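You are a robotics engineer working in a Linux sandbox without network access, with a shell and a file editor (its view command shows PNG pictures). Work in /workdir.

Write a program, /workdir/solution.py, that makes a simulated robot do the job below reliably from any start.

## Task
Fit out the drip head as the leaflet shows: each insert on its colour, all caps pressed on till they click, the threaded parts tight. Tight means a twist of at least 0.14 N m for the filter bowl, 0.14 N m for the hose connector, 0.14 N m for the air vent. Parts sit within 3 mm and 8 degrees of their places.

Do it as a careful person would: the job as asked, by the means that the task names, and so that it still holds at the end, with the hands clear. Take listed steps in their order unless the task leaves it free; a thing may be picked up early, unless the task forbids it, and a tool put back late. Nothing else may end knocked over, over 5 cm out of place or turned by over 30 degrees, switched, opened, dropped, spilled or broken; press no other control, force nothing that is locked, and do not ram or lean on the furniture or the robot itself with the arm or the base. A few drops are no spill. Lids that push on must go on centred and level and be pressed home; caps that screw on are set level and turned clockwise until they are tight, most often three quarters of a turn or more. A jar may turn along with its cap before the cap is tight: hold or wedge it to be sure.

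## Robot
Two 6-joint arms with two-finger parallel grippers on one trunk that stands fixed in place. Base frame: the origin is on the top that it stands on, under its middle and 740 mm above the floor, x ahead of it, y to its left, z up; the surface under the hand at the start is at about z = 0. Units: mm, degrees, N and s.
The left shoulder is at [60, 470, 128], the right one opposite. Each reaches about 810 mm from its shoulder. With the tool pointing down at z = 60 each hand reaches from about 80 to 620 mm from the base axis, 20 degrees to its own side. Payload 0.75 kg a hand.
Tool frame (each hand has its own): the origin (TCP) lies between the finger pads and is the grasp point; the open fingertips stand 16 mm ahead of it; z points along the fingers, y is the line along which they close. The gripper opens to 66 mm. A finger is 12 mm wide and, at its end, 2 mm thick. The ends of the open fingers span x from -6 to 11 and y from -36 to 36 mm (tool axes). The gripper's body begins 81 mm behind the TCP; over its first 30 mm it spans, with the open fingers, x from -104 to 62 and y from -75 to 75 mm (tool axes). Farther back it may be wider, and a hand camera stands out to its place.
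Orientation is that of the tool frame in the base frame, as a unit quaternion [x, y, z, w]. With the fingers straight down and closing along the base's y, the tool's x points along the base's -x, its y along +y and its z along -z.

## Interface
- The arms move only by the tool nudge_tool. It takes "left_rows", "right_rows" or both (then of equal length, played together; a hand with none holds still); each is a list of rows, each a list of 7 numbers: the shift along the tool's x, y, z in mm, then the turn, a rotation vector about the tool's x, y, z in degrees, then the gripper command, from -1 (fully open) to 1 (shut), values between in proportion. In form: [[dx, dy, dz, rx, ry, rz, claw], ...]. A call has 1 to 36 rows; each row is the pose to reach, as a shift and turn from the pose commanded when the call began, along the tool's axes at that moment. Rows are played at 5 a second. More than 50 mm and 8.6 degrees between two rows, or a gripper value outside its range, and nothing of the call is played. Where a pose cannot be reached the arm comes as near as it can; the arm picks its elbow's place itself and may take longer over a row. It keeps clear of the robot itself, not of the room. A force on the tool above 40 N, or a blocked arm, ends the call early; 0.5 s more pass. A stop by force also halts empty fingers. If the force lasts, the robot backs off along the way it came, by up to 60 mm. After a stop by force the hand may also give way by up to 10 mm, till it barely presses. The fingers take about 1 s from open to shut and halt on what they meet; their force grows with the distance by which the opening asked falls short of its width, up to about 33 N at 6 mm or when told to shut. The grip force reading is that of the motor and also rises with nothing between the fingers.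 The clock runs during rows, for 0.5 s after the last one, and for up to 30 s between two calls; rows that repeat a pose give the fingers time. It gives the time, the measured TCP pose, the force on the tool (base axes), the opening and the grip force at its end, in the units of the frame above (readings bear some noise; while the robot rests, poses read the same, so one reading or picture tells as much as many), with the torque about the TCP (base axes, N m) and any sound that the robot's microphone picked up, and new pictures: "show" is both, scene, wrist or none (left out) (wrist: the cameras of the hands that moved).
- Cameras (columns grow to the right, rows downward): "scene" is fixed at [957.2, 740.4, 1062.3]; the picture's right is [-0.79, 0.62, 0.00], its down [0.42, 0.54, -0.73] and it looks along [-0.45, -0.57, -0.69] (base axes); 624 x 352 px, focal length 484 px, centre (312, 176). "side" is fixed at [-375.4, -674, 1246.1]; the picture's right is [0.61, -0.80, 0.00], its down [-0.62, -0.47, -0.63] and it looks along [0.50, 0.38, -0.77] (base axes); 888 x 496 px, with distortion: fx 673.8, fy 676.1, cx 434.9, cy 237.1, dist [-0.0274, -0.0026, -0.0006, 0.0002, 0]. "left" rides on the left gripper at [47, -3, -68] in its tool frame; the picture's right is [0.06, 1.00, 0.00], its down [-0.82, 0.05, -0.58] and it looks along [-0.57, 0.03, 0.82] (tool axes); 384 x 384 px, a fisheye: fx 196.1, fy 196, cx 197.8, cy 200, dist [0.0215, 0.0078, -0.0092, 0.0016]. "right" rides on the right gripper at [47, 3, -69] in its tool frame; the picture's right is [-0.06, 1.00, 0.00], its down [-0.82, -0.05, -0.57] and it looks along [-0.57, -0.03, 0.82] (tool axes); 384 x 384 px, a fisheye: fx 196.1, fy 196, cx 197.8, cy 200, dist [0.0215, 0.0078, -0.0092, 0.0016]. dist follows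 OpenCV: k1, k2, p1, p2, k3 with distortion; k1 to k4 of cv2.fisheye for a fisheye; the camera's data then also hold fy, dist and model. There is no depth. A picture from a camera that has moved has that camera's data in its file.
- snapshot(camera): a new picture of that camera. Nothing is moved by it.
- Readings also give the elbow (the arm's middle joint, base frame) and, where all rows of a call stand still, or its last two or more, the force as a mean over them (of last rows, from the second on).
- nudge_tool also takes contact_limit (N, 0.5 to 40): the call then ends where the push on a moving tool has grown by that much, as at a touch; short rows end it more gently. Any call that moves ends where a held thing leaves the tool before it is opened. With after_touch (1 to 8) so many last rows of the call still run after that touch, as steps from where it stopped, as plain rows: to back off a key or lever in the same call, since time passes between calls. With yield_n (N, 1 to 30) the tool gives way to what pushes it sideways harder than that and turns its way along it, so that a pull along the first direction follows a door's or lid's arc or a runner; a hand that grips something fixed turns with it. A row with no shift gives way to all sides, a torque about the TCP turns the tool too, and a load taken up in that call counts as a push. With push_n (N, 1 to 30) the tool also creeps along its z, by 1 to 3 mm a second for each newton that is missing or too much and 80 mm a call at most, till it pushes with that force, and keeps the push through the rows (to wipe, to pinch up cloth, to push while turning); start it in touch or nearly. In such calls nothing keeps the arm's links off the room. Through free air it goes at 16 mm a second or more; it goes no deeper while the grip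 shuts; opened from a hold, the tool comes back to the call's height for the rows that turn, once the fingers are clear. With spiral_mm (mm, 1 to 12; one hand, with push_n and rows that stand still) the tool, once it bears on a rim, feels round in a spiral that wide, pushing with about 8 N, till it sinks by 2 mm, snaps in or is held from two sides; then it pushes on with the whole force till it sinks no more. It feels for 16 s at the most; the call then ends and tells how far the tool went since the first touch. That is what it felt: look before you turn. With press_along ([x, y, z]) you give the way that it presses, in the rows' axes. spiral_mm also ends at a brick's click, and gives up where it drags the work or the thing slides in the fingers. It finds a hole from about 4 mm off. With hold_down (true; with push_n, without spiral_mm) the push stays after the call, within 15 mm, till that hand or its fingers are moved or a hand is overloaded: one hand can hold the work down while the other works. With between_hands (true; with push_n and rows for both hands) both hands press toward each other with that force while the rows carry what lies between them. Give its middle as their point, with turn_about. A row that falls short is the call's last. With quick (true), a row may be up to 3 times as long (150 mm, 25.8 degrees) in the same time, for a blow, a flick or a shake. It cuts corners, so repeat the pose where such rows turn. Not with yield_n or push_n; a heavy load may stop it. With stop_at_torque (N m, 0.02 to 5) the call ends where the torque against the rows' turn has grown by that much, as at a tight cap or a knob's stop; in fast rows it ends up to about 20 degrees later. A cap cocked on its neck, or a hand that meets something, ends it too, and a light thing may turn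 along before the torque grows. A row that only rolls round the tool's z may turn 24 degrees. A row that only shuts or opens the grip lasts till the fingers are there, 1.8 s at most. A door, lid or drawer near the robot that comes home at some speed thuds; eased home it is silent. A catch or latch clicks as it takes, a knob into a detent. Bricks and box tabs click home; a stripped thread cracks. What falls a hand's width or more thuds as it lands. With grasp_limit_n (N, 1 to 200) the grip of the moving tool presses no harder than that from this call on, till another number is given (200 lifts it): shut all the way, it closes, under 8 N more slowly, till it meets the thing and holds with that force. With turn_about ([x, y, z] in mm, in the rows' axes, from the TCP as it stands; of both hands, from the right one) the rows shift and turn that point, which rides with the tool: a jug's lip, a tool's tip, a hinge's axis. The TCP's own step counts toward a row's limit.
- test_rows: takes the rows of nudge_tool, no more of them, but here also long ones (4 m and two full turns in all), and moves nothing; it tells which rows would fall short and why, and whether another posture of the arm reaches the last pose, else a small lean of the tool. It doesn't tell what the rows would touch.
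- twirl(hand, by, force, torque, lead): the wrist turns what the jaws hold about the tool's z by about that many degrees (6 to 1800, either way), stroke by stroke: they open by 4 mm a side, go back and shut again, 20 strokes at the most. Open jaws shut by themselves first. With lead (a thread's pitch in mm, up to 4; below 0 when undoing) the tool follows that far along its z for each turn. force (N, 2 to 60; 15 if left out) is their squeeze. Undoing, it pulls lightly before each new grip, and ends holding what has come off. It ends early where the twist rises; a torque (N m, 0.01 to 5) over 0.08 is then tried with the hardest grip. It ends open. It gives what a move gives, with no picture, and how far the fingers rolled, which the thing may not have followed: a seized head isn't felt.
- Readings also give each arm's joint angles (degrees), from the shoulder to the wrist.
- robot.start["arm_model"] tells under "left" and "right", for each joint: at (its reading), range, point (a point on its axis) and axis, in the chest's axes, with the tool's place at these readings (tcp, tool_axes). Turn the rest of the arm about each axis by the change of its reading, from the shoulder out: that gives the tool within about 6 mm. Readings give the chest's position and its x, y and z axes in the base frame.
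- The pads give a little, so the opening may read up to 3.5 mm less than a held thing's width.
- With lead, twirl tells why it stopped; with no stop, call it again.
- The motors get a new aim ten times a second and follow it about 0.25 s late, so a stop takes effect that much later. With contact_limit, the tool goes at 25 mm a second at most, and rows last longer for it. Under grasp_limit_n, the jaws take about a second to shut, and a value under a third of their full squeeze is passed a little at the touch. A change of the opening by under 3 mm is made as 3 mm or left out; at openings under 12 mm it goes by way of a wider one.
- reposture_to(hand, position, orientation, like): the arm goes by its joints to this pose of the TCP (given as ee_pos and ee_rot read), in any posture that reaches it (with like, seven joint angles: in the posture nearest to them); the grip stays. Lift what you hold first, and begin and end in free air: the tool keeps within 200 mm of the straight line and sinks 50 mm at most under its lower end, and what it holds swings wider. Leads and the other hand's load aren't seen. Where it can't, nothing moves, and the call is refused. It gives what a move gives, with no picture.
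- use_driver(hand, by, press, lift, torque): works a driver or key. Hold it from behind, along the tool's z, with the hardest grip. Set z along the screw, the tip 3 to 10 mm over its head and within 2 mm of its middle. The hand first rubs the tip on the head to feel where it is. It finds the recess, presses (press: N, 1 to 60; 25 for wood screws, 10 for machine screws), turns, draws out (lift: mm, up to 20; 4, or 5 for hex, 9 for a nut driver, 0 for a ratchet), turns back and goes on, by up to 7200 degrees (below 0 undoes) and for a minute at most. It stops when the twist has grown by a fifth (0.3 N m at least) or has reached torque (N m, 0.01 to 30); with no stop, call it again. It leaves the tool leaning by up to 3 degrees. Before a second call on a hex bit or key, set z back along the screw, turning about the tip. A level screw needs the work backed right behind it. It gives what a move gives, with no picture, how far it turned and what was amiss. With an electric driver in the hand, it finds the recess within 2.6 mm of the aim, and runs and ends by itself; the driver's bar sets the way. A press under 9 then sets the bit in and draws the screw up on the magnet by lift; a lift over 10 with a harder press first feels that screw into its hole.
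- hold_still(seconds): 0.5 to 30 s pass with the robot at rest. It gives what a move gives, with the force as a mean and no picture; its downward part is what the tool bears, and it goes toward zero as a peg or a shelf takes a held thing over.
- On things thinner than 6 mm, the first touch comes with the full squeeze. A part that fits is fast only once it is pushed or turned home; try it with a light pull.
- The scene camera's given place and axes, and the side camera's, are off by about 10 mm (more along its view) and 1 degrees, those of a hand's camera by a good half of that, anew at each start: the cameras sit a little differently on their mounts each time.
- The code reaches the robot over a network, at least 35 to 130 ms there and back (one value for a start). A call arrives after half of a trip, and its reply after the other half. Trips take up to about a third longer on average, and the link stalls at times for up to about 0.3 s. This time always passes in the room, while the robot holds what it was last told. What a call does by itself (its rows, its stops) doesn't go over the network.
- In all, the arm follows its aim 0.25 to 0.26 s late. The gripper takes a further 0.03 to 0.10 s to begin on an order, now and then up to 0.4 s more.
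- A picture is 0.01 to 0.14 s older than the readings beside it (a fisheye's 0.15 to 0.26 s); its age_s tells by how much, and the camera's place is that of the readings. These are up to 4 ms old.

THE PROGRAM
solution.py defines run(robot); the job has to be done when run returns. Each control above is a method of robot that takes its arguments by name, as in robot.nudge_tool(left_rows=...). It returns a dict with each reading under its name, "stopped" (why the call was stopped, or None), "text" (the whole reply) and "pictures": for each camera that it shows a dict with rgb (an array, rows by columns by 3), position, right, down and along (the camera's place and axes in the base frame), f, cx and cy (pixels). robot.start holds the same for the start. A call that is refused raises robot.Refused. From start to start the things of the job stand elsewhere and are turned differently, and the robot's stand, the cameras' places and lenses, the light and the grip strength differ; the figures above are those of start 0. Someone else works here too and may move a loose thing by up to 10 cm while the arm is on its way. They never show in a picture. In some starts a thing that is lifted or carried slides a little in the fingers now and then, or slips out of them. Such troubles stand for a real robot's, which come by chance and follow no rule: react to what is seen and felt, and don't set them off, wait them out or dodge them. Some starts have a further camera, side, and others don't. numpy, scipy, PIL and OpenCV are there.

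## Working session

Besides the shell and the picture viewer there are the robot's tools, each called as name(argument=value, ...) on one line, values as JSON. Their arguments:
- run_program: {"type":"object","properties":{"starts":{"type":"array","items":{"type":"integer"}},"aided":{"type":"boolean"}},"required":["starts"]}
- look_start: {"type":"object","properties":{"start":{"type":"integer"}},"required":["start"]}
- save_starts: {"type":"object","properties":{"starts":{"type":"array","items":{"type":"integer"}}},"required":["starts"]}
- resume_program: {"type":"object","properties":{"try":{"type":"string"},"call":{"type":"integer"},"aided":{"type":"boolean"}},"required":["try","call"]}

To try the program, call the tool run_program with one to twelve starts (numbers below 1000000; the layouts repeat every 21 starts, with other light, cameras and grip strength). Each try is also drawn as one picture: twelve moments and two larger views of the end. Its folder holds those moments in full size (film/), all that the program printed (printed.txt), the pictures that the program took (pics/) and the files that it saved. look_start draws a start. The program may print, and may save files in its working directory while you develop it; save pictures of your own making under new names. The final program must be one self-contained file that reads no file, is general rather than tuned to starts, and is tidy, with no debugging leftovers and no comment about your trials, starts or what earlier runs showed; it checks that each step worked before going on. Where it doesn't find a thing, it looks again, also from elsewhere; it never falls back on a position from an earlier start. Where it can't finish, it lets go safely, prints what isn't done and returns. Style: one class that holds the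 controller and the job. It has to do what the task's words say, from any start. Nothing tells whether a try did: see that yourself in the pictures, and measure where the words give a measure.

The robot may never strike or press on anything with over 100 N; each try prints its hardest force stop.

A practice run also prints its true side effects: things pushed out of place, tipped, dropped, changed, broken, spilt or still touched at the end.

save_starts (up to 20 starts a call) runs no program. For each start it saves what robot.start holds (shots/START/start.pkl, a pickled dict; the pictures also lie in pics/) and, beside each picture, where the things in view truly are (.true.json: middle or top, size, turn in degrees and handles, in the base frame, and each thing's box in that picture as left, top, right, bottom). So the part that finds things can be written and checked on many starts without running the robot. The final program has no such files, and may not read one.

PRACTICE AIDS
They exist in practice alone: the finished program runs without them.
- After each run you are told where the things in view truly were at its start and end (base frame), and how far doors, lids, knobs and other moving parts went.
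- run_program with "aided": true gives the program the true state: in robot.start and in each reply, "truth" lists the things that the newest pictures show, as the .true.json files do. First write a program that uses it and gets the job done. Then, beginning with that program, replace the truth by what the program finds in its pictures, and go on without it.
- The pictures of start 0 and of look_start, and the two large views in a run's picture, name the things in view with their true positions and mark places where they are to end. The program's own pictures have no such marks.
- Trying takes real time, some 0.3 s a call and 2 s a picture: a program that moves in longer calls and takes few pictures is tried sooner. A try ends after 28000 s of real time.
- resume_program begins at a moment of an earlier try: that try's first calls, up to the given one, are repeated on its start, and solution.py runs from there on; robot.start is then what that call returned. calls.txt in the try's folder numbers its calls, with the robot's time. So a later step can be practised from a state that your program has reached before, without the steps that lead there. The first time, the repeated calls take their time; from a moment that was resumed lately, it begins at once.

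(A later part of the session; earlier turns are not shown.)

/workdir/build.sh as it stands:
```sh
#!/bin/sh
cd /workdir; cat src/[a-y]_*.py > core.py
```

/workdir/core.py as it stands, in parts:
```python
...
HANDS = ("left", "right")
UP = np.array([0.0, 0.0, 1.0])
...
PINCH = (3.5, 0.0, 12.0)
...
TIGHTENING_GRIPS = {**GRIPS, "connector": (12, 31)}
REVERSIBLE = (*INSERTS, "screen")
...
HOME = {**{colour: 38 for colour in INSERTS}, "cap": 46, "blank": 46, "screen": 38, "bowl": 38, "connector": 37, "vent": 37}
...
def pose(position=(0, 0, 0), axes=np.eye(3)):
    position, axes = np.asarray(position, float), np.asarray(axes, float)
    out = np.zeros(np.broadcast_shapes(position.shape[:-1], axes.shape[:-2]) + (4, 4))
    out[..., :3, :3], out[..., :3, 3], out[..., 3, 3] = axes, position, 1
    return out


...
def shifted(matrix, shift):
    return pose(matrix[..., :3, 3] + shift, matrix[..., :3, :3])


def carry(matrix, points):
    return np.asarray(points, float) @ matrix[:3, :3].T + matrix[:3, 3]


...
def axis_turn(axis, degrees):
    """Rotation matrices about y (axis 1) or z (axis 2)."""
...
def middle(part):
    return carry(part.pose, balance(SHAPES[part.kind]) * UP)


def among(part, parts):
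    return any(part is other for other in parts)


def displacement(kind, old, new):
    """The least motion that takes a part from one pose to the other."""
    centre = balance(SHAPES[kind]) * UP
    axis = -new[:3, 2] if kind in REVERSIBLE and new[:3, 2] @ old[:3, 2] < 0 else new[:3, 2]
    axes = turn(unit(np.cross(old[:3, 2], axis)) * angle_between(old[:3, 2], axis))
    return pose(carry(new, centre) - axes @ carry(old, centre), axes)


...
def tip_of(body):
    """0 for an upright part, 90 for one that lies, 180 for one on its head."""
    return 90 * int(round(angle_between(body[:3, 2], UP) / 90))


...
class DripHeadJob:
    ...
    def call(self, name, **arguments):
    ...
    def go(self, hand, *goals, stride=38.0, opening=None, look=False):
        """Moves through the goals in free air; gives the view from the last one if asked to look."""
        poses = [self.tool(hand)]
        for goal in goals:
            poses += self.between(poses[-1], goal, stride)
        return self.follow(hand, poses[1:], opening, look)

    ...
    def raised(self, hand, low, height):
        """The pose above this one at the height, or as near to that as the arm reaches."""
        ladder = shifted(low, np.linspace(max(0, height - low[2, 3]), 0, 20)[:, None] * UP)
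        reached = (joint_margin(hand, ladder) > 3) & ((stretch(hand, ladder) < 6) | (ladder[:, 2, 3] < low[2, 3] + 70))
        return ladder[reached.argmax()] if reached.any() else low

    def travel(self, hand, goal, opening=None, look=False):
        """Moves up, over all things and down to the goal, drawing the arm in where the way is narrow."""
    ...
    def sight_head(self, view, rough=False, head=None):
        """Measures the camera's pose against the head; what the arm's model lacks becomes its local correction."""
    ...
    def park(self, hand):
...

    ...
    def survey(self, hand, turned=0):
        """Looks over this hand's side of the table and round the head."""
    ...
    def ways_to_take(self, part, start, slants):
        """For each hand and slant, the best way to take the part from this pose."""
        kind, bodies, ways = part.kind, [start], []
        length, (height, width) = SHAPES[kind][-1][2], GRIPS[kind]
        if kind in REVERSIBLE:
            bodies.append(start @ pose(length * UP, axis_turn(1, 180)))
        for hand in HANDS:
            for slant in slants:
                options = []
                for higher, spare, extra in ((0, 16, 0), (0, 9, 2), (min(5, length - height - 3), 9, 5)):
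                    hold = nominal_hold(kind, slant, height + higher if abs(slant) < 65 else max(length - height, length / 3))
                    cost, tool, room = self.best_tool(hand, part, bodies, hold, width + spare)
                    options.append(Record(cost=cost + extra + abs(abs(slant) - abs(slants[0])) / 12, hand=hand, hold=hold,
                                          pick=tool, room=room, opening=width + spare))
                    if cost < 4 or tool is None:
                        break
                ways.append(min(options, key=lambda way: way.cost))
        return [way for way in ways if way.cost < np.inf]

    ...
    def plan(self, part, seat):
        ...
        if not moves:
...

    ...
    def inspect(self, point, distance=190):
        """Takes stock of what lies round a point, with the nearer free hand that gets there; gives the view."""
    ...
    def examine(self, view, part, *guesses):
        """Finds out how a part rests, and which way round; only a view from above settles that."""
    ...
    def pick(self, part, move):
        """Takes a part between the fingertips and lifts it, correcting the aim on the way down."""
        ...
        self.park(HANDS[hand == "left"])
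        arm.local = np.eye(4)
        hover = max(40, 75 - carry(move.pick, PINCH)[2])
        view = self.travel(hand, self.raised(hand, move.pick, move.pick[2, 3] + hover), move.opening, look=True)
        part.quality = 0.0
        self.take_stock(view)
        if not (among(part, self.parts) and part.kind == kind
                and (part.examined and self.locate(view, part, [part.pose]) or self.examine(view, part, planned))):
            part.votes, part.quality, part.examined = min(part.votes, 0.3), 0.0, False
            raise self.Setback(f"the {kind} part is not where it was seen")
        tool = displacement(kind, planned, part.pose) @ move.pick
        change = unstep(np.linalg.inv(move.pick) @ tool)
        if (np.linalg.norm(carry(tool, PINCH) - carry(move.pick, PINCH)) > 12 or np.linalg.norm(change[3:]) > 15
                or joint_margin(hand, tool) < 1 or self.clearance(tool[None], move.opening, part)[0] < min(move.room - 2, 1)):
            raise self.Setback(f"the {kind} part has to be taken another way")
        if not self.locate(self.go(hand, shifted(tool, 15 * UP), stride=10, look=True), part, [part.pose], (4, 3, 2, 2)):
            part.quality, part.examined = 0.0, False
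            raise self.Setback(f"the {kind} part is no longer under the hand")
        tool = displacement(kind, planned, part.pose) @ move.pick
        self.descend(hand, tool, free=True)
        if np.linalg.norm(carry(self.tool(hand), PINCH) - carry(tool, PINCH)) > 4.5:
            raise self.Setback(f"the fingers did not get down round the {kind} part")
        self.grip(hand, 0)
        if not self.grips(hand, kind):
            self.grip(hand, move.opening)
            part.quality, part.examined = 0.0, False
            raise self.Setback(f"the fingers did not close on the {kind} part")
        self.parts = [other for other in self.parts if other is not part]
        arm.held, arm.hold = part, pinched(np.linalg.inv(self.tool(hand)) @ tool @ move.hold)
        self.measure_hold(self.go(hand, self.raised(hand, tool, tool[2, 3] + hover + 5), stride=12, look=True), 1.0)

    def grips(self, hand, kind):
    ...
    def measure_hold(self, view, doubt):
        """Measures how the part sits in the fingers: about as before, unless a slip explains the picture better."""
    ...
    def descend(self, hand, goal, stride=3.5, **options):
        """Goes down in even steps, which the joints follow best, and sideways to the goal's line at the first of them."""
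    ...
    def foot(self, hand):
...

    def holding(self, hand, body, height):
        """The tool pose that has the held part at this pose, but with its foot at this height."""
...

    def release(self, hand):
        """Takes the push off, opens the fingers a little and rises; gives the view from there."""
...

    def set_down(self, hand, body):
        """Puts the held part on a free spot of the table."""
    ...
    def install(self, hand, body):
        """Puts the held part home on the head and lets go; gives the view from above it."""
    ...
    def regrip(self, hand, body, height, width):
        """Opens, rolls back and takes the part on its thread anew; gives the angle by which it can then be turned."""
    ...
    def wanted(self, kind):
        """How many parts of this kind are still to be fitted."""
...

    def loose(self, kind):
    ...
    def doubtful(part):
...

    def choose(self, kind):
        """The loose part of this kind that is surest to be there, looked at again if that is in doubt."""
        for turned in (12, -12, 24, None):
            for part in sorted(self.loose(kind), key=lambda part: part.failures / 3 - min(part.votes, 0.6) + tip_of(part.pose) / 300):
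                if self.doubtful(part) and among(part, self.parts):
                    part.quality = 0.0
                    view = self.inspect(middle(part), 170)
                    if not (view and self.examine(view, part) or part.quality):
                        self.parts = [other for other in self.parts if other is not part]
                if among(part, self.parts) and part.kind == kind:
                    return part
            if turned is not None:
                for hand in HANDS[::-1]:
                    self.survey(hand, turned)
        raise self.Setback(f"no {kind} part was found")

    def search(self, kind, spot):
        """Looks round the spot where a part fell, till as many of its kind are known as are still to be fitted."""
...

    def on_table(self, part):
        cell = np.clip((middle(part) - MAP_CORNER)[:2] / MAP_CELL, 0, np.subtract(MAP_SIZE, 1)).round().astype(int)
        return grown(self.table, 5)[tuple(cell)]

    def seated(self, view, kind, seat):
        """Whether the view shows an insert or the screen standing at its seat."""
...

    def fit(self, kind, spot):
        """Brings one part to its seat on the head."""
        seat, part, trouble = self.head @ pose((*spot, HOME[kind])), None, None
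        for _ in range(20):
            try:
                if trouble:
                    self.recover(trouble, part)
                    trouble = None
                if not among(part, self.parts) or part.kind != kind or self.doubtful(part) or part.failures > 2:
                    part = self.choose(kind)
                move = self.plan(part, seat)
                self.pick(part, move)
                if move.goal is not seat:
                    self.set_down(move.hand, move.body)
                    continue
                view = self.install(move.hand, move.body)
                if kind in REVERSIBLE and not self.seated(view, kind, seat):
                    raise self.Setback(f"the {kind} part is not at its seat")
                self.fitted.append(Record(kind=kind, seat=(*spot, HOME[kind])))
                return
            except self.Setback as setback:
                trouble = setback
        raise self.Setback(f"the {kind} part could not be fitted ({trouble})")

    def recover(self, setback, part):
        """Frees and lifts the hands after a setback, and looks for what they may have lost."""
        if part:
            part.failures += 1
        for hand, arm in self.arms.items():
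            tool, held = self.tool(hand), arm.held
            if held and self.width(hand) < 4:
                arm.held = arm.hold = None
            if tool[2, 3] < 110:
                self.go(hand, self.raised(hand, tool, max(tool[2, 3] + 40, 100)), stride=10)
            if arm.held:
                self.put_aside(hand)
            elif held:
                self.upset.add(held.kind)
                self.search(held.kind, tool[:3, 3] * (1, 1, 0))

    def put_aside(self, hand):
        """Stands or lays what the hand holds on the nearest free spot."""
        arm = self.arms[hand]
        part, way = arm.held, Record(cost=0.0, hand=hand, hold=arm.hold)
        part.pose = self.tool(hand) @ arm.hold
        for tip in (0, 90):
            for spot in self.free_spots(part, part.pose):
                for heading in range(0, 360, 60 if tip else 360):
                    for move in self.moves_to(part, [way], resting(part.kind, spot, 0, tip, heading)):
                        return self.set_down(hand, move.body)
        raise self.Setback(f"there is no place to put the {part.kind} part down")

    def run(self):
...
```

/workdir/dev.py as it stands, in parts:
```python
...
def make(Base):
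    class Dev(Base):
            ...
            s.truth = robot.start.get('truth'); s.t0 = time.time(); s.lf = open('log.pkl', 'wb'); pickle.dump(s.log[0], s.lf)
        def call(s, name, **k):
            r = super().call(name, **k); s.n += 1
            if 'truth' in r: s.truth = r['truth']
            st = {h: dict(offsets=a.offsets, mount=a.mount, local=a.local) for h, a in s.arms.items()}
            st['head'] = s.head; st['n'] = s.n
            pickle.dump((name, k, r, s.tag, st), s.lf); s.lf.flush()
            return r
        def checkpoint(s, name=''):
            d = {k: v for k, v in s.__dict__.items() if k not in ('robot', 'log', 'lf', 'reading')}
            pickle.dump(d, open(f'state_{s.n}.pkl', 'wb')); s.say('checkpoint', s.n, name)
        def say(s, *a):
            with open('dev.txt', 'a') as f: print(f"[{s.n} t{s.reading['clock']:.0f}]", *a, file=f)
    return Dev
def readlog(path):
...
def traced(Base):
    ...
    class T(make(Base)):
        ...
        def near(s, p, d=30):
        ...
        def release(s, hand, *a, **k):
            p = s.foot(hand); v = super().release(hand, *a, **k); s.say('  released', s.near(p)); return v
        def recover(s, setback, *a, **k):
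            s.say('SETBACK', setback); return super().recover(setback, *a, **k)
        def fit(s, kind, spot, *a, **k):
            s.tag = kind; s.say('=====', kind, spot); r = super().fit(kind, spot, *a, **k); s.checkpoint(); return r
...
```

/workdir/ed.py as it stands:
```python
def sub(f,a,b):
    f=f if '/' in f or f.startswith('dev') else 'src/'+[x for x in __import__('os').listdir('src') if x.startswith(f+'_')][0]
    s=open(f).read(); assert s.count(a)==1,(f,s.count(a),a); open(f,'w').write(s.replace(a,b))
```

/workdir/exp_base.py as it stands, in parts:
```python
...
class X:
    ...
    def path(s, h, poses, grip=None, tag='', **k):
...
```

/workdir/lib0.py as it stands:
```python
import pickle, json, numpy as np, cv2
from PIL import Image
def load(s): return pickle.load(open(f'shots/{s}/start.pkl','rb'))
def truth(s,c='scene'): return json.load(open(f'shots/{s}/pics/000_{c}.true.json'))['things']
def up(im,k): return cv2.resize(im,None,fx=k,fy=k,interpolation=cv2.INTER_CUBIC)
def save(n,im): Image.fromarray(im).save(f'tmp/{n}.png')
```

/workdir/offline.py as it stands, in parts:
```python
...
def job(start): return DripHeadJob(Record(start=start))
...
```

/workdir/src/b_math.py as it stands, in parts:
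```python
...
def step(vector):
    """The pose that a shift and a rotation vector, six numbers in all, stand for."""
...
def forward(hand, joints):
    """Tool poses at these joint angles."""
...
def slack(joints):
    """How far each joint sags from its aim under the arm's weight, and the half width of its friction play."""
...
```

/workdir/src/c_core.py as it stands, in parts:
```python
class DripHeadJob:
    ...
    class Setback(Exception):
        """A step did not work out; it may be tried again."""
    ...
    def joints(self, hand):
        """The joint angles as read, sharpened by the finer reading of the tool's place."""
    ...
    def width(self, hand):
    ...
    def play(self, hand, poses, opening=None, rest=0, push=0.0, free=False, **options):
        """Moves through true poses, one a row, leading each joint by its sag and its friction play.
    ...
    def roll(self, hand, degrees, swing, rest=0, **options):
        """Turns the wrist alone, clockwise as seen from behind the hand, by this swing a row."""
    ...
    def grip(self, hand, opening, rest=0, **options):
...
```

View /workdir/tmp/a.png

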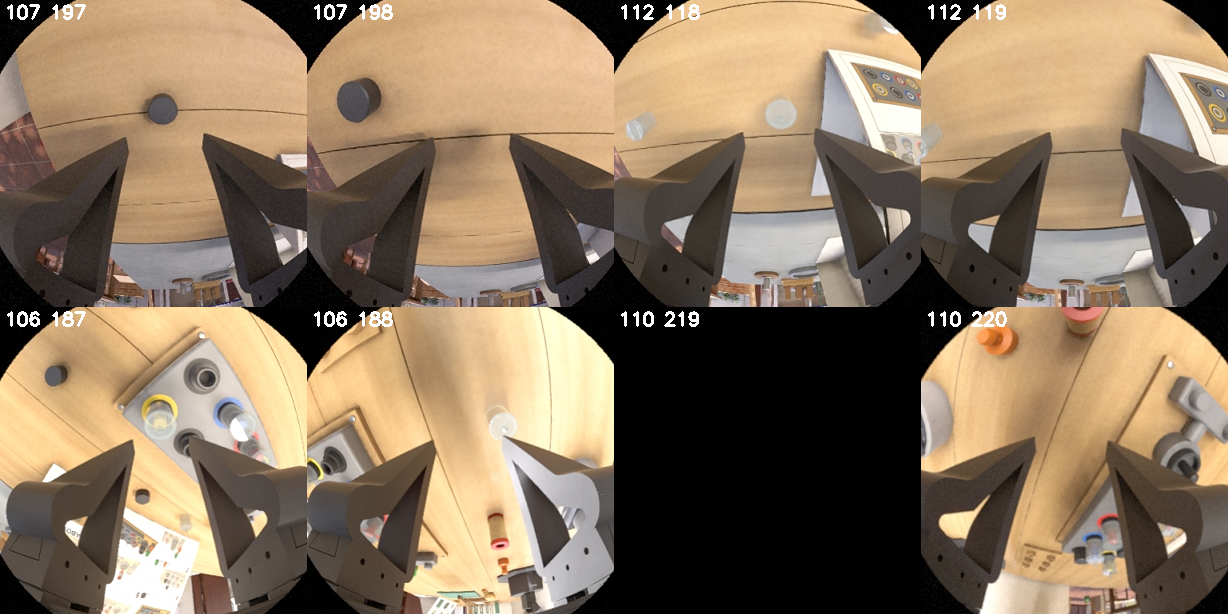

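```bash
cd /workdir; python3 - <<'E'
import re,glob,collections,numpy as np
R=collections.defaultdict(list)
for d in sorted(glob.glob('runs/017_start*')):
    kind=None; stop=False; rolled=False
    for l in open(d+'/dev.txt'):
        m=re.search(r'===== (\w+)',l)
        if m: kind=m[1]; rolled=False
        if 'torque' in l and '!' in l: stop=True
        if ' roll ' in l: rolled=True
        m=re.search(r'desc z (\S+) err \[(.*?)\].* F \[(.*?)\]',l)
        if m and rolled:
            R[kind,stop].append([*map(float,m[2].split()),float(m[3].split(',')[2])]); stop=False
for k,v in sorted(R.items()): print(k,len(v),np.mean(v,0).round(1),np.std(v,0).round(1))
E
sed -n '/^\[350 /,/^\[356 /p' runs/017_start107/dev.txt | cut -c1-220
python3 - <<'E'
from offline import *
L=readlog('/workdir/runs/017_start107/log.pkl')
for l in L[1:]:
    if 349<=l[4]['n']<=357: r=l[2]; rows=l[1].get('left_rows'); print(l[4]['n'],len(rows),np.array(rows[-1]),r['left_ee_pos'],r['left_force'],r['left_gripper_width'])
E
```

```text
('bowl', False) 33 [-0.1  0.2 -0.   5.5] [0.6 0.7 1.1 1.7]
('bowl', True) 11 [ 0.  -0.2  3.3  6.3] [0.4 0.7 0.8 0.5]
('connector', False) 36 [-0.1  0.2  0.6  6.2] [0.5 0.7 0.7 0.6]
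('connector', True) 14 [ 0.  -0.6  2.7  6.3] [0.9 0.9 0.9 0.4]
('vent', False) 33 [-0.   0.1  0.4  5.9] [0.7 0.7 0.8 0.9]
('vent', True) 11 [ 0.4 -0.4  2.8  6.5] [0.7 0.5 1.2 0.6]
[350 t692]    ! {'stopped': 'stopped in row 16 (left hand): the torque grew by the amount asked; the commanded pose is now the measured one'}
[350 t692]   roll 325 q6 -60 z 35.5 F [1.5, -2.6, 2.4] M [0.23, 0.22, -0.14] w 14.4
[354 t695]   roll 20 q6 -41 z 84.3 F [3.5, -7.2, -5.0] M [0.18, 0.11, 0.05] w 23.6
[355 t698]   desc z 52.3 err [-0.47 -0.27  3.27] tilt 0.2 F [1.8, -3.7, 6.9] M [0.27, 0.29, 0.06]
[357 t700]   roll 2 q6 -40 z 39.8 F [3.7, -8.1, 9.4] M [0.35, 0.17, 0.29] w 30.0
[358 t702]   roll 2 q6 -39 z 39.8 F [4.9, -11.2, 10.3] M [0.35, 0.19, 0.27] w 30.0
[359 t703]   roll 2 q6 -37 z 39.7 F [3.6, -9.7, 9.7] M [0.33, 0.16, 0.27] w 30.0
[360 t704]   roll 2 q6 -35 z 39.6 F [4.4, -9.0, 7.8] M [0.33, 0.14, 0.32] w 30.0
[361 t706]   roll 2 q6 -33 z 39.5 F [3.7, -7.9, 8.8] M [0.33, 0.15, 0.26] w 30.0
[362 t707]   roll 2 q6 -32 z 39.4 F [-1.3, -1.6, 6.4] M [0.04, -0.03, 0.18] w 30.0
[363 t708]   roll 2 q6 -30 z 39.4 F [-0.1, -1.0, 4.8] M [-0.15, 0.12, 0.3] w 30.0
[364 t710]   roll 2 q6 -28 z 39.3 F [3.9, -10.0, 10.5] M [0.35, 0.19, 0.24] w 30.0
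[365 t711]   roll 2 q6 -26 z 39.2 F [3.2, -8.0, 8.4] M [0.36, 0.14, 0.23] w 30.0
[366 t712]   roll 2 q6 -25 z 39.1 F [-0.4, -1.4, 4.9] M [-0.01, -0.05, 0.21] w 30.0
[367 t714]   roll 2 q6 -24 z 39.1 F [-1.3, -0.4, 5.1] M [-0.21, 0.07, 0.28] w 29.6
[368 t715]   roll 2 q6 -22 z 39.0 F [-0.1, -3.9, 5.9] M [0.21, 0.01, 0.28] w 29.6
[369 t716]   roll 2 q6 -20 z 38.9 F [3.5, -7.8, 7.6] M [0.25, 0.33, 0.39] w 29.6
[370 t718]   roll 2 q6 -18 z 38.9 F [-0.8, -2.2, 5.0] M [0.1, -0.17, 0.26] w 29.6
[371 t719]   roll 2 q6 -17 z 38.9 F [0.7, -1.8, 5.5] M [-0.13, 0.26, 0.36] w 29.6
[376 t725]   desc z 69.2 err [0.44 1.2  2.18] tilt 0.3 F [1.5, -2.7, 6.0] M [0.3, 0.3, 0.03]
[379 t732]    ! {'stopped': 'stopped in row 11 (left hand): the torque grew by the amount asked; the commanded pose is now the measured one'}
[379 t732]   roll 325 q6 -106 z 37.4 F [3.3, -4.5, 4.6] M [-0.3, -0.05, -0.16] w 14.4
[383 t736]   roll 66 q6 -42 z 81.6 F [-0.1, 0.2, -8.9] M [-0.21, -0.19, -0.04] w 23.9
[384 t738]   desc z 53.8 err [-1.74 -2.11  4.82] tilt 0.4 F [2.1, -3.0, 6.3] M [0.41, 0.13, 0.0]
[386 t740]   roll 2 q6 -40 z 41.3 F [-3.6, 5.9, 4.8] M [-0.32, -0.19, 0.28] w 29.6
[387 t742]   roll 2 q6 -39 z 41.3 F [-3.5, 4.4, 5.8] M [-0.26, -0.13, 0.29] w 29.6
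[388 t743]   roll 2 q6 -37 z 41.3 F [-2.5, 3.9, 5.7] M [-0.19, -0.16, 0.29] w 30.0
[389 t744]   roll 2 q6 -36 z 41.3 F [-4.3, 3.8, 4.9] M [-0.15, -0.15, 0.32] w 30.0
[390 t746]   roll 2 q6 -34 z 41.2 F [-2.4, 3.9, 5.7] M [-0.19, -0.14, 0.28] w 30.0
[391 t747]   roll 2 q6 -32 z 41.1 F [1.0, -2.7, 7.5] M [0.23, 0.08, 0.35] w 30.0
[392 t748]   roll 2 q6 -30 z 41.0 F [0.2, -3.4, 7.2] M [0.05, 0.05, 0.3] w 30.0
[393 t750]   roll 2 q6 -28 z 40.9 F [-3.3, 3.5, 5.5] M [-0.19, -0.08, 0.29] w 30.0
[394 t751]   roll 2 q6 -27 z 40.8 F [3.7, -6.5, 11.7] M [0.37, 0.3, 0.26] w 30.0
[395 t752]   roll 2 q6 -25 z 40.7 F [-3.4, 5.9, 4.8] M [-0.35, -0.12, 0.24] w 30.0
[396 t754]   roll 2 q6 -23 z 40.6 F [2.5, -4.5, 9.5] M [0.31, 0.27, 0.26] w 30.0
[397 t755]   roll 2 q6 -21 z 40.6 F [-3.7, 3.9, 5.3] M [-0.23, -0.09, 0.19] w 30.0
[398 t757]   roll 2 q6 -20 z 40.5 F [0.9, -2.6, 7.1] M [0.15, 0.03, 0.26] w 30.0
[399 t758]   roll 2 q6 -18 z 40.4 F [-4.3, 5.9, 3.5] M [-0.33, -0.2, 0.2] w 29.6
[400 t759]   roll 2 q6 -16 z 40.3 F [0.7, -1.1, 8.0] M [-0.2, -0.06, 0.26] w 29.6
[405 t766]   desc z 68.9 err [0.44 0.87 1.94] tilt 0.2 F [1.1, -3.3, 7.1] M [0.32, 0.23, 0.09]
[408 t773]    ! {'stopped': 'stopped in row 12 (left hand): the torque grew by the amount asked; the commanded pose is now the measured one'}
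[408 t773]   roll 325 q6 -89 z 36.9 F [1.4, -1.5, 2.0] M [-0.14, 0.0, -0.17] w 14.8
[412 t777]   roll 48 q6 -42 z 82.6 F [1.0, -1.8, -7.4] M [-0.17, 0.02, 0.02] w 23.9
[413 t780]   desc z 53.1 err [-1.21 -2.02  4.14] tilt 0.6 F [2.1, -2.7, 6.5] M [0.37, 0.16, -0.01]
[415 t782]   roll 2 q6 -41 z 40.7 F [-0.4, -0.9, 6.3] M [-0.07, -0.11, 0.28] w 29.6
[416 t784]   roll 2 q6 -39 z 40.6 F [0.8, -1.9, 7.4] M [0.06, -0.02, 0.39] w 29.6
[417 t785]   roll 2 q6 -37 z 40.5 F [1.2, -2.2, 8.5] M [0.12, 0.0, 0.38] w 29.6
[420 t788]   released []
[420 t788] checkpoint 420 
[420 t788] ===== vent (34, 208.7)
[420 t788] plan vent [419.77 159.39  17.76] tip 0 left slant 0 cost 0.0 direct
[421 t791]   locate True [418.43 158.42  -1.25] moved [ 0.27 -0.26 -1.25]
[422 t793]   locate True [418.33 157.8   -1.45] moved [-0.1  -0.61 -0.2 ]
[423 t795]   desc z 26.4 err [-0.99 -0.22  0.82] tilt 0.2 F [3.6, -1.7, 6.1] M [0.24, 0.35, 0.06]
[425 t798]   hold [-0.67 -0.16 37.39] [-0.  0.] d [-0.23 -0.16 -0.24] (37, 0.49) w 25.8
[426 t804]   head None [0. 0. 0. 0. 0. 0.]
[426 t804]   hold [-0.55 -0.26 37.38] [-0.01  0.  ] d [ 0.12 -0.1  -0.01] (45, 0.59) w 25.8
[427 t806]   desc z 54.7 err [0.42 0.08 0.74] tilt 0.2 F [2.4, -3.3, 6.2] M [0.25, 0.29, 0.1]
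[428 t807]   desc z 46.3 err [-0.67 -0.43  3.25] tilt 0.2 F [2.4, -3.0, 10.6] M [0.5, 0.35, 0.05]
[429 t817]   roll 325 q6 160 z 41.0 F [4.4, -7.1, 9.2] M [0.36, 0.18, 0.12] w 25.8
[434 t825]   desc z 71.0 err [ 1.72 -0.62  0.74] tilt 0.2 F [1.4, -2.6, 7.0] M [0.29, 0.26, -0.01]
[437 t834]   roll 325 q6 160 z 40.5 F [6.5, -9.5, 8.9] M [0.34, 0.18, 0.12] w 25.8
[442 t842]   desc z 68.2 err [-0.48  0.6   0.61] tilt 0.1 F [2.5, -3.7, 5.9] M [0.33, 0.23, 0.0]
[445 t853]   roll 325 q6 160 z 37.4 F [-5.1, 4.5, 4.2] M [-0.23, -0.26, 0.1] w 25.8
[450 t860]   desc z 65.9 err [1.02 0.51 0.96] tilt 0.3 F [1.0, -2.7, 6.9] M [0.31, 0.26, -0.01]
[453 t868]    ! {'stopped': 'stopped in row 18 (left hand): the torque grew by the amount asked; the commanded pose is now the measured one'}
[453 t868]   roll 325 q6 -50 z 37.7 F [0.1, 1.9, 0.0] M [0.16, 0.19, -0.26] w 25.8
[458 t873]   desc z 68.6 err [ 1.2  -1.11  4.63] tilt 0.7 F [2.3, -2.5, 5.4] M [0.21, 0.32, 0.01]
[460 t876]   roll 2 q6 -164 z 41.0 F [-3.9, 1.4, 4.7] M [-0.14, -0.16, 0.18] w 25.8
[461 t877]   roll 2 q6 -162 z 40.9 F [-3.4, 1.5, 4.7] M [-0.06, -0.17, 0.21] w 25.8
[462 t879]   roll 2 q6 -161 z 40.9 F [3.8, -7.9, 12.9] M [0.24, 0.38, 0.25] w 25.8
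[463 t880]   roll 2 q6 -159 z 40.8 F [-3.2, -0.1, 6.7] M [0.07, -0.1, 0.27] w 25.8
[464 t881]   roll 2 q6 -158 z 40.8 F [-2.1, -1.2, 6.3] M [-0.15, 0.14, 0.37] w 25.8
[465 t883]   roll 2 q6 -156 z 40.8 F [0.2, -2.1, 7.4] M [-0.07, 0.22, 0.39] w 25.8
[468 t886]   released []
[468 t886] checkpoint 468 
[469 t890] END 18
349 1 [-0.75  2.28  2.13 -0.5  -0.25  0.08  1.  ] [298.9, 87.6, 79.7] [2.7, -4.4, 10.7] 14.8
350 36 [  -0.      0.     -0.     -0.     -0.   -111.06    1.  ] [300.8, 86.0, 79.1] [1.5, -2.6, 2.4] 14.4
351 1 [-0.08 -0.05 -0.71  0.08 -0.05 -0.    1.  ] [300.8, 86.0, 79.1] [0.7, -0.1, 0.5] 14.4
352 1 [ 0.    0.    0.   -0.   -0.    0.    0.29] [301.0, 86.1, 79.2] [1.2, -0.6, 0.2] 23.6
353 2 [ -3.67  -3.08 -29.66   2.4   -1.37  -0.17   0.29] [302.8, 83.3, 95.2] [0.6, 0.7, -9.0] 23.6
354 1 [ 0.    0.   -0.   -0.    0.   19.61  0.29] [302.6, 83.0, 97.9] [3.5, -7.2, -5.0] 23.6
355 10 [10.33  4.79 51.61 -3.    2.7   0.81 -0.21] [300.5, 87.0, 65.9] [1.8, -3.7, 6.9] 39.5
356 1 [ 0.  0.  0. -0. -0. -0.  1.] [299.9, 85.4, 65.4] [4.2, -9.4, 10.5] 30.0
357 4 [ 0.   0.   0.  -0.  -0.   1.7  1. ] [299.9, 85.4, 65.4] [3.7, -8.1, 9.4] 30.0
```

```bash
cd /workdir; cat > t52.py <<'E'
from offline import *
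out=[]
for d in sorted(glob.glob('runs/017_start*')):
    if d.endswith('117'): continue
    L=readlog(d+'/log.pkl'); j=job(L[0][2])
    for i,l in enumerate(L):
        if i and l[2].get('stopped') and 'torque' in l[2]['stopped']:
            h='left' if 'left_rows' in l[1] else 'right'; j.reading=l[2]; q0=j.joints(h); T=np.eye(4)
            for m in L[i+1:i+6]: T=T@step(m[1][h+'_rows'][-1][:6])
            j.reading=L[i+4][2]; qa=j.joints(h); j.reading=L[i+5][2]; q=j.joints(h); sag,play=slack(q)
            cmd=forward(h,q-sag+play*np.sign(q-qa))@np.linalg.inv(T)
            out.append(np.r_[(cmd-forward(h,q0))[:3,3],(cmd-forward(h,q0-slack(q0)[0]))[:3,3]])
print(np.mean(out,0),np.std(out,0),len(out))
E
python3 t52.py
```

```text
[ 0.82 -1.29  8.58 -0.52  0.5  -2.89] [1.1  0.82 1.54 1.06 0.72 0.54] 36
```

```bash
cd /workdir; cat > /tmp/e2.py <<'E'
import sys; sys.path.insert(0,'/workdir')
from ed import sub
sub('c','''                arm.command, arm.doubt = forward(hand, self.joints(hand)), 0.7
''','''                joints = self.joints(hand)
                arm.command, arm.doubt = forward(hand, joints - 0.75 * slack(joints)[0]), 0.7
''')
sub('a','''import cv2
import numpy''','''import cv2
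import numpy''')
sub('a','from types import','from contextlib import suppress\nfrom types import')
sub('a','''# The thread's pitch; the wrist's torque (N m) that holds its friction and the twist asked for, and that at a hard stop.
PITCH, TIGHT, HARD_STOP = 3.0, 0.27, 0.36
''','''# The threads' pitch, and the wrist's torque (N m, its own friction included) as a thread runs free, is tight and ends.
PITCH, RUNNING, TIGHT, HARD_STOP = 3.0, 0.18, 0.26, 0.36
''')
sub('a','''"connector": (12, 31)}''','''"connector": (11, 31)}''')
sub('g','''        """Pushes the held part straight down toward its home."""
        self.play(hand, [self.holding(hand, body, HOME[self.arms[hand].held.kind])] * 5, push=np.linspace(0, force, 5))
''','''        """Pushes the held part straight down toward its home, following it if it has slid up between the fingers."""
        home = HOME[self.arms[hand].held.kind]
        height = np.clip(self.foot(hand)[2] - 1, home - 7, home)
        self.play(hand, [self.holding(hand, body, height)] * 5, push=np.linspace(0, force, 5))
''')
sub('g','for force in (12, 21, 28):','for force in (12, 18, 24, 28):')
sub('g','''            turned += self.joints(hand)[5] - before
''','''            turned += self.joints(hand)[5] - before
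            if reply["stopped"] and stroke == 0:
                self.roll(hand, -turned, 10)
                raise self.Setback(f"the {kind} part sits cocked on its thread")
''')
sub('g','for _ in range(int(6 * 360 / span) + 2):','for stroke in range(int(6 * 360 / span) + 2):')
sub('g','''        raise self.Setback(f"the {kind} part did not get tight")''','''        self.release(hand)
        raise self.Setback(f"the {kind} part did not get tight")''')
sub('g','''        self.grip(hand, 0)
        arm.held, arm.hold = part, hold
        if abs(self.width(hand) - width + 1) > 4:
            raise self.Setback(f"the fingers did not close on the {kind} part")
        return span
''','''        self.grip(hand, 0)
        if abs(self.width(hand) - width + 1) > 4:
            self.release(hand)
            raise self.Setback(f"the fingers did not close on the {kind} part")
        arm.held, arm.hold = part, hold
        return span
''')
sub('g','''        span = self.regrip(hand, body, *TIGHTENING_GRIPS[self.arms[hand].held.kind])
        torques = [0.0]
        for _ in range(int(min(span, 26) / 1.7)):
            torques.append(self.roll(hand, 1.7, 2, rest=3)[hand + "_moment"][2])
            if min(torques[-2:]) > HARD_STOP or torques[-1] > 1.25 * HARD_STOP:
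                return True
        return len(torques) > 12 and np.median(torques[-12:]) > TIGHT
''','''        torques = [0.0]
        for _ in range(4):
            span = self.regrip(hand, body, *TIGHTENING_GRIPS[self.arms[hand].held.kind])
            for _ in range(int(min(span, 34) / 1.7)):
                torques.append(self.roll(hand, 1.7, 2, rest=3)[hand + "_moment"][2])
                if min(torques[-2:]) > HARD_STOP or torques[-1] > 1.25 * HARD_STOP:
                    return True
            if len(torques) > 12 and np.median(torques[-8:]) < RUNNING:
                return False
        return len(torques) > 12 and np.median(torques[-12:]) > TIGHT
''')
E
python3 /tmp/e2.py; ./build.sh; python3 -c "import core"
```

```text
(no output)
```

```bash
cd /workdir; cat > /tmp/e3.py <<'E'
import sys; sys.path.insert(0,'/workdir')
from ed import sub
sub('g','''            part.votes, part.quality, part.examined = min(part.votes, 0.3), 0.0, False
            raise self.Setback(f"the {kind} part is not where it was seen")
''','''            raise self.missing(part, "is not where it was seen")
''')
sub('g','''            part.quality, part.examined = 0.0, False
            raise self.Setback(f"the {kind} part is no longer under the hand")
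        tool = displacement(kind, planned, part.pose) @ move.pick
        self.descend(hand, tool, free=True)
''','''            raise self.missing(part, "is no longer under the hand")
        if not self.seize(part, move, displacement(kind, planned, part.pose) @ move.pick, hover + 5):
            raise self.missing(part, "was not between the fingers")

    def missing(self, part, how):
        """The setback of a part that is missing; what is known of it is now in doubt."""
        part.votes, part.quality, part.examined = min(part.votes, 0.3), 0.0, False
        return self.Setback(f"the {part.kind} part {how}")

    def seize(self, part, move, tool, rise):
        """Goes down to this tool pose, shuts the fingers and lifts the part; False if they find none."""
        hand, arm, kind = move.hand, self.arms[move.hand], part.kind
        self.descend(hand, tool, free=True)
''')
sub('g','''            self.grip(hand, move.opening)
            part.quality, part.examined = 0.0, False
            raise self.Setback(f"the fingers did not close on the {kind} part")
''','''            self.grip(hand, move.opening)
            return False
''')
sub('g','''        self.measure_hold(self.go(hand, self.raised(hand, tool, tool[2, 3] + hover + 5), stride=12, look=True), 1.0)
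''','''        self.measure_hold(self.go(hand, self.raised(hand, tool, tool[2, 3] + rise), stride=12, look=True), 1.0)
        return True

    def retake(self, part, seat):
        """Feels for a part that may have dropped onto its own seat, and puts it aside if it is there."""
        for way in sorted(self.ways_to_take(part, shifted(seat, 4 * UP), (0,)), key=lambda way: way.cost)[:1]:
            self.park(HANDS[way.hand == "left"])
            self.sight_head(self.travel(way.hand, self.raised(way.hand, way.pick, way.pick[2, 3] + 45), way.opening, look=True))
            self.seize(part, way, way.pick, 60)
            self.free_hand(way.hand)
''')
s=open('/workdir/src/h_job.py').read()
a=s.index('    def choose(self, kind):'); b=s.index('    def on_table')
s=s[:a]+'''    def choose(self, kind, turns):
        """The loose part of this kind that is surest to be there; failing one, the survey is repeated, turned as given."""
        while True:
            for part in sorted(self.loose(kind), key=lambda part: part.failures / 3 - min(part.votes, 0.6) + tip_of(part.pose) / 300):
                if self.doubtful(part) and among(part, self.parts):
                    part.quality = 0.0
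                    view = self.inspect(middle(part), 170)
                    if not (view and self.examine(view, part) or part.quality):
                        self.parts = [other for other in self.parts if other is not part]
                if among(part, self.parts) and part.kind == kind:
                    return part
            if not turns:
                raise self.Setback(f"no {kind} part was found")
            for hand in HANDS[::-1]:
                self.survey(hand, turns[0])
            del turns[0]

    def search(self, part, seat):
        """Looks round where a part was last, till as many of its kind are known as are still to be fitted."""
        spot = middle(part) * (1, 1, 0)
        for reach, heading in [(0, 0)] + [(140, heading) for heading in (0, 120, 240, 60, 180, 300)]:
            self.inspect(spot + reach * axis_turn(2, heading)[:, 0], 230)
            if not (reach or self.all_known(part.kind)) and np.linalg.norm((spot - seat[:3, 3])[:2]) < 25:
                self.retake(part, seat)
            if self.all_known(part.kind):
                return

    def all_known(self, kind):
        return sum(part.votes > 0.2 for part in self.loose(kind)) >= self.wanted(kind)

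'''+s[b:]
a=s.index('    def fit(self, kind, spot):'); b=s.index('    def put_aside')
s=s[:a]+'''    def fit(self, kind, spot):
        """Brings one part to its seat on the head."""
        seat, turns, part, trouble = self.head @ pose((*spot, HOME[kind])), [12, -12, 24], None, None
        for _ in range(20):
            try:
                if trouble:
                    self.recover(part, seat)
                    trouble = None
                if not among(part, self.parts) or part.kind != kind or self.doubtful(part) or part.failures > 2:
                    part = None
                    part = self.choose(kind, turns)
                move = self.plan(part, seat)
                self.pick(part, move)
                if move.goal is not seat:
                    self.set_down(move.hand, move.body)
                    continue
                view = self.install(move.hand, move.body)
                if kind in REVERSIBLE and not self.seated(view, kind, seat):
                    part.pose = seat
                    raise self.Setback(f"the {kind} part is not at its seat")
                self.fitted.append(Record(kind=kind, seat=(*spot, HOME[kind])))
                return
            except self.Setback as setback:
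                trouble = setback
        raise self.Setback(f"the {kind} part could not be fitted ({trouble})")

    def recover(self, part, seat):
        """Frees the hands after a setback, and looks for the part if it has gone astray."""
        for hand in HANDS:
            self.free_hand(hand)
        if part:
            part.failures += 1
            if not (among(part, self.parts) and part.quality):
                self.search(part, seat)

    def free_hand(self, hand):
        """Lifts the hand clear, and puts aside what it still holds."""
        arm, tool = self.arms[hand], self.tool(hand)
        if arm.held:
            arm.held.pose = tool @ arm.hold
            self.grip(hand, 0)
            if self.width(hand) < 2.5:
                self.upset.add(arm.held.kind)
                arm.held = arm.hold = None
        if tool[2, 3] < 110:
            self.go(hand, self.raised(hand, tool, max(tool[2, 3] + 40, 100)), stride=10)
        if arm.held:
            self.put_aside(hand)

'''+s[b:]
s=s.replace('''        part.pose = self.tool(hand) @ arm.hold
        for tip in (0, 90):''','''        for tip in (0, 90):''')
s=s.replace('''        for hand in HANDS:
            self.park(hand)
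''','''        for hand in HANDS:
            for action in (self.free_hand, self.park):
                with suppress(self.Setback):
                    action(hand)
''')
open('/workdir/src/h_job.py','w').write(s)
s=open('/workdir/dev.py').read()
s=s.replace('''        def recover(s, setback, *a, **k):
            s.say('SETBACK', setback); return super().recover(setback, *a, **k)
''','''        def Setback_log(s): pass
        def recover(s, *a, **k):
            import sys; s.say('SETBACK', sys._getframe(1).f_locals.get('trouble')); return super().recover(*a, **k)
        def retake(s, *a, **k):
            s.say('  retake'); return super().retake(*a, **k)
        def put_aside(s, *a, **k):
            s.say('  put_aside'); return super().put_aside(*a, **k)
        DROP = 0.0; fuse = None
        def seize(s, part, move, *a, **k):
            if not hasattr(s, 'luck'): s.luck = np.random.default_rng(int(abs(s.head[0, 3]) * 1000))
            s.fuse = int(s.luck.integers(3, 36)) if s.luck.random() < s.DROP and part.kind != getattr(s, 'dropped', None) else None
            return super().seize(part, move, *a, **k)
        def screw(s, *a, **k):
            s.fuse = None; return super().screw(*a, **k)
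''')
s=s.replace('''        def call(s, name, **k):
            r = super().call(name, **k)
            extra''','''        def call(s, name, **k):
            h = 'left' if 'left_rows' in k else 'right'; rows = k.get(h + '_rows')
            if rows and s.fuse is not None and s.arms[h].held and rows[-1][6] > .99:
                if s.fuse > len(rows): s.fuse -= len(rows)
                elif s.foot(h)[2] < 53 and s.tool(h)[2, 3] > 60 and len(rows) < 6: s.fuse = None
                else:
                    claw = 1 - (s.width(h) + 7) / 33; n = s.fuse; s.fuse = None; s.dropped = s.arms[h].held.kind
                    super().call(name, **{h + '_rows': (rows[:n - 1] + [rows[n - 1][:6] + [claw]] + [rows[min(n, len(rows) - 1)][:6] + [claw]])[:36]})
                    r = dict(super().call(name, **{h + '_rows': [[0] * 6 + [1]]}, show='scene')); r['stopped'] = 'FAKE: a held thing left the tool'
                    p = s.foot(h); s.say('   ! DROP', s.dropped, 'in head frame', carry(np.linalg.inv(s.head), p).round(), [t for t in s.near(p, 200) if t[0][:3] in {'cap': 'cle', 'screen': 'fil', 'bowl': 'fil'}.get(s.dropped, s.dropped) and (t[2] > 5 or np.linalg.norm(np.array(t[1][:2]) - p[:2]) < 40)])
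                    return r
            r = super().call(name, **k)
            extra''')
s=s.replace("            p = s.foot(hand); v = super().release","            s.fuse = None; p = carry(s.tool(hand), PINCH); v = super().release")
s=s.replace("        def Setback_log(s): pass\n","")
open('/workdir/dev.py','w').write(s)
E
python3 /tmp/e3.py; cat > devrun.sh <<'E'
#!/bin/sh
# freezes the present core + harness into solution.py, so that edits during a run do no harm; $1 = chance of an injected drop per pick
cd /workdir; ./build.sh
{ cat core.py; echo; sed -e '/from core import/d' -e "s/DROP = 0.0;/DROP = ${1:-0.0};/" dev.py; echo "def run(robot):"; echo "    traced(DripHeadJob)(robot).run()"; } > solution.py
python3 -c "import solution"
E
./devrun.sh 0.25; sed -n '/def fit/,/def recover/p' src/h_job.py
```

```text
    def fit(self, kind, spot):
        """Brings one part to its seat on the head."""
        seat, turns, part, trouble = self.head @ pose((*spot, HOME[kind])), [12, -12, 24], None, None
        for _ in range(20):
            try:
                if trouble:
                    self.recover(part, seat)
                    trouble = None
                if not among(part, self.parts) or part.kind != kind or self.doubtful(part) or part.failures > 2:
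                    part = None
                    part = self.choose(kind, turns)
                move = self.plan(part, seat)
                self.pick(part, move)
                if move.goal is not seat:
                    self.set_down(move.hand, move.body)
                    continue
                view = self.install(move.hand, move.body)
                if kind in REVERSIBLE and not self.seated(view, kind, seat):
                    part.pose = seat
                    raise self.Setback(f"the {kind} part is not at its seat")
                self.fitted.append(Record(kind=kind, seat=(*spot, HOME[kind])))
                return
            except self.Setback as setback:
                trouble = setback
        raise self.Setback(f"the {kind} part could not be fitted ({trouble})")

    def recover(self, part, seat):
```

```bash
cd /workdir; cat > /tmp/e4.py <<'E'
import sys; sys.path.insert(0,'/workdir')
from ed import sub
sub('h','''    def choose(self, kind, turns):
        """The loose part of this kind that is surest to be there; failing one, the survey is repeated, turned as given."""
        while True:
''','''    def choose(self, kind):
        """The loose part of this kind that is surest to be there; None if further surveys show none either."""
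        for turned in (0, 12, -12, 24, -24):
            for hand in HANDS[::-1] if turned else ():
                self.survey(hand, turned)
''')
sub('h','''            if not turns:
                raise self.Setback(f"no {kind} part was found")
            for hand in HANDS[::-1]:
                self.survey(hand, turns[0])
            del turns[0]
''','')
sub('h','''        seat, turns, part, trouble = self.head @ pose((*spot, HOME[kind])), [12, -12, 24], None, None
''','''        seat, part, trouble = self.head @ pose((*spot, HOME[kind])), None, None
''')
sub('h','''                    part = None
                    part = self.choose(kind, turns)
''','''                    part = self.choose(kind)
                if part is None:
                    break
''')
sub('h','''could not be fitted ({trouble})")''','''could not be fitted ({trouble or 'none was found'})")''')
E
python3 /tmp/e4.py; ./devrun.sh 0.25
```

```text
(no output)
```

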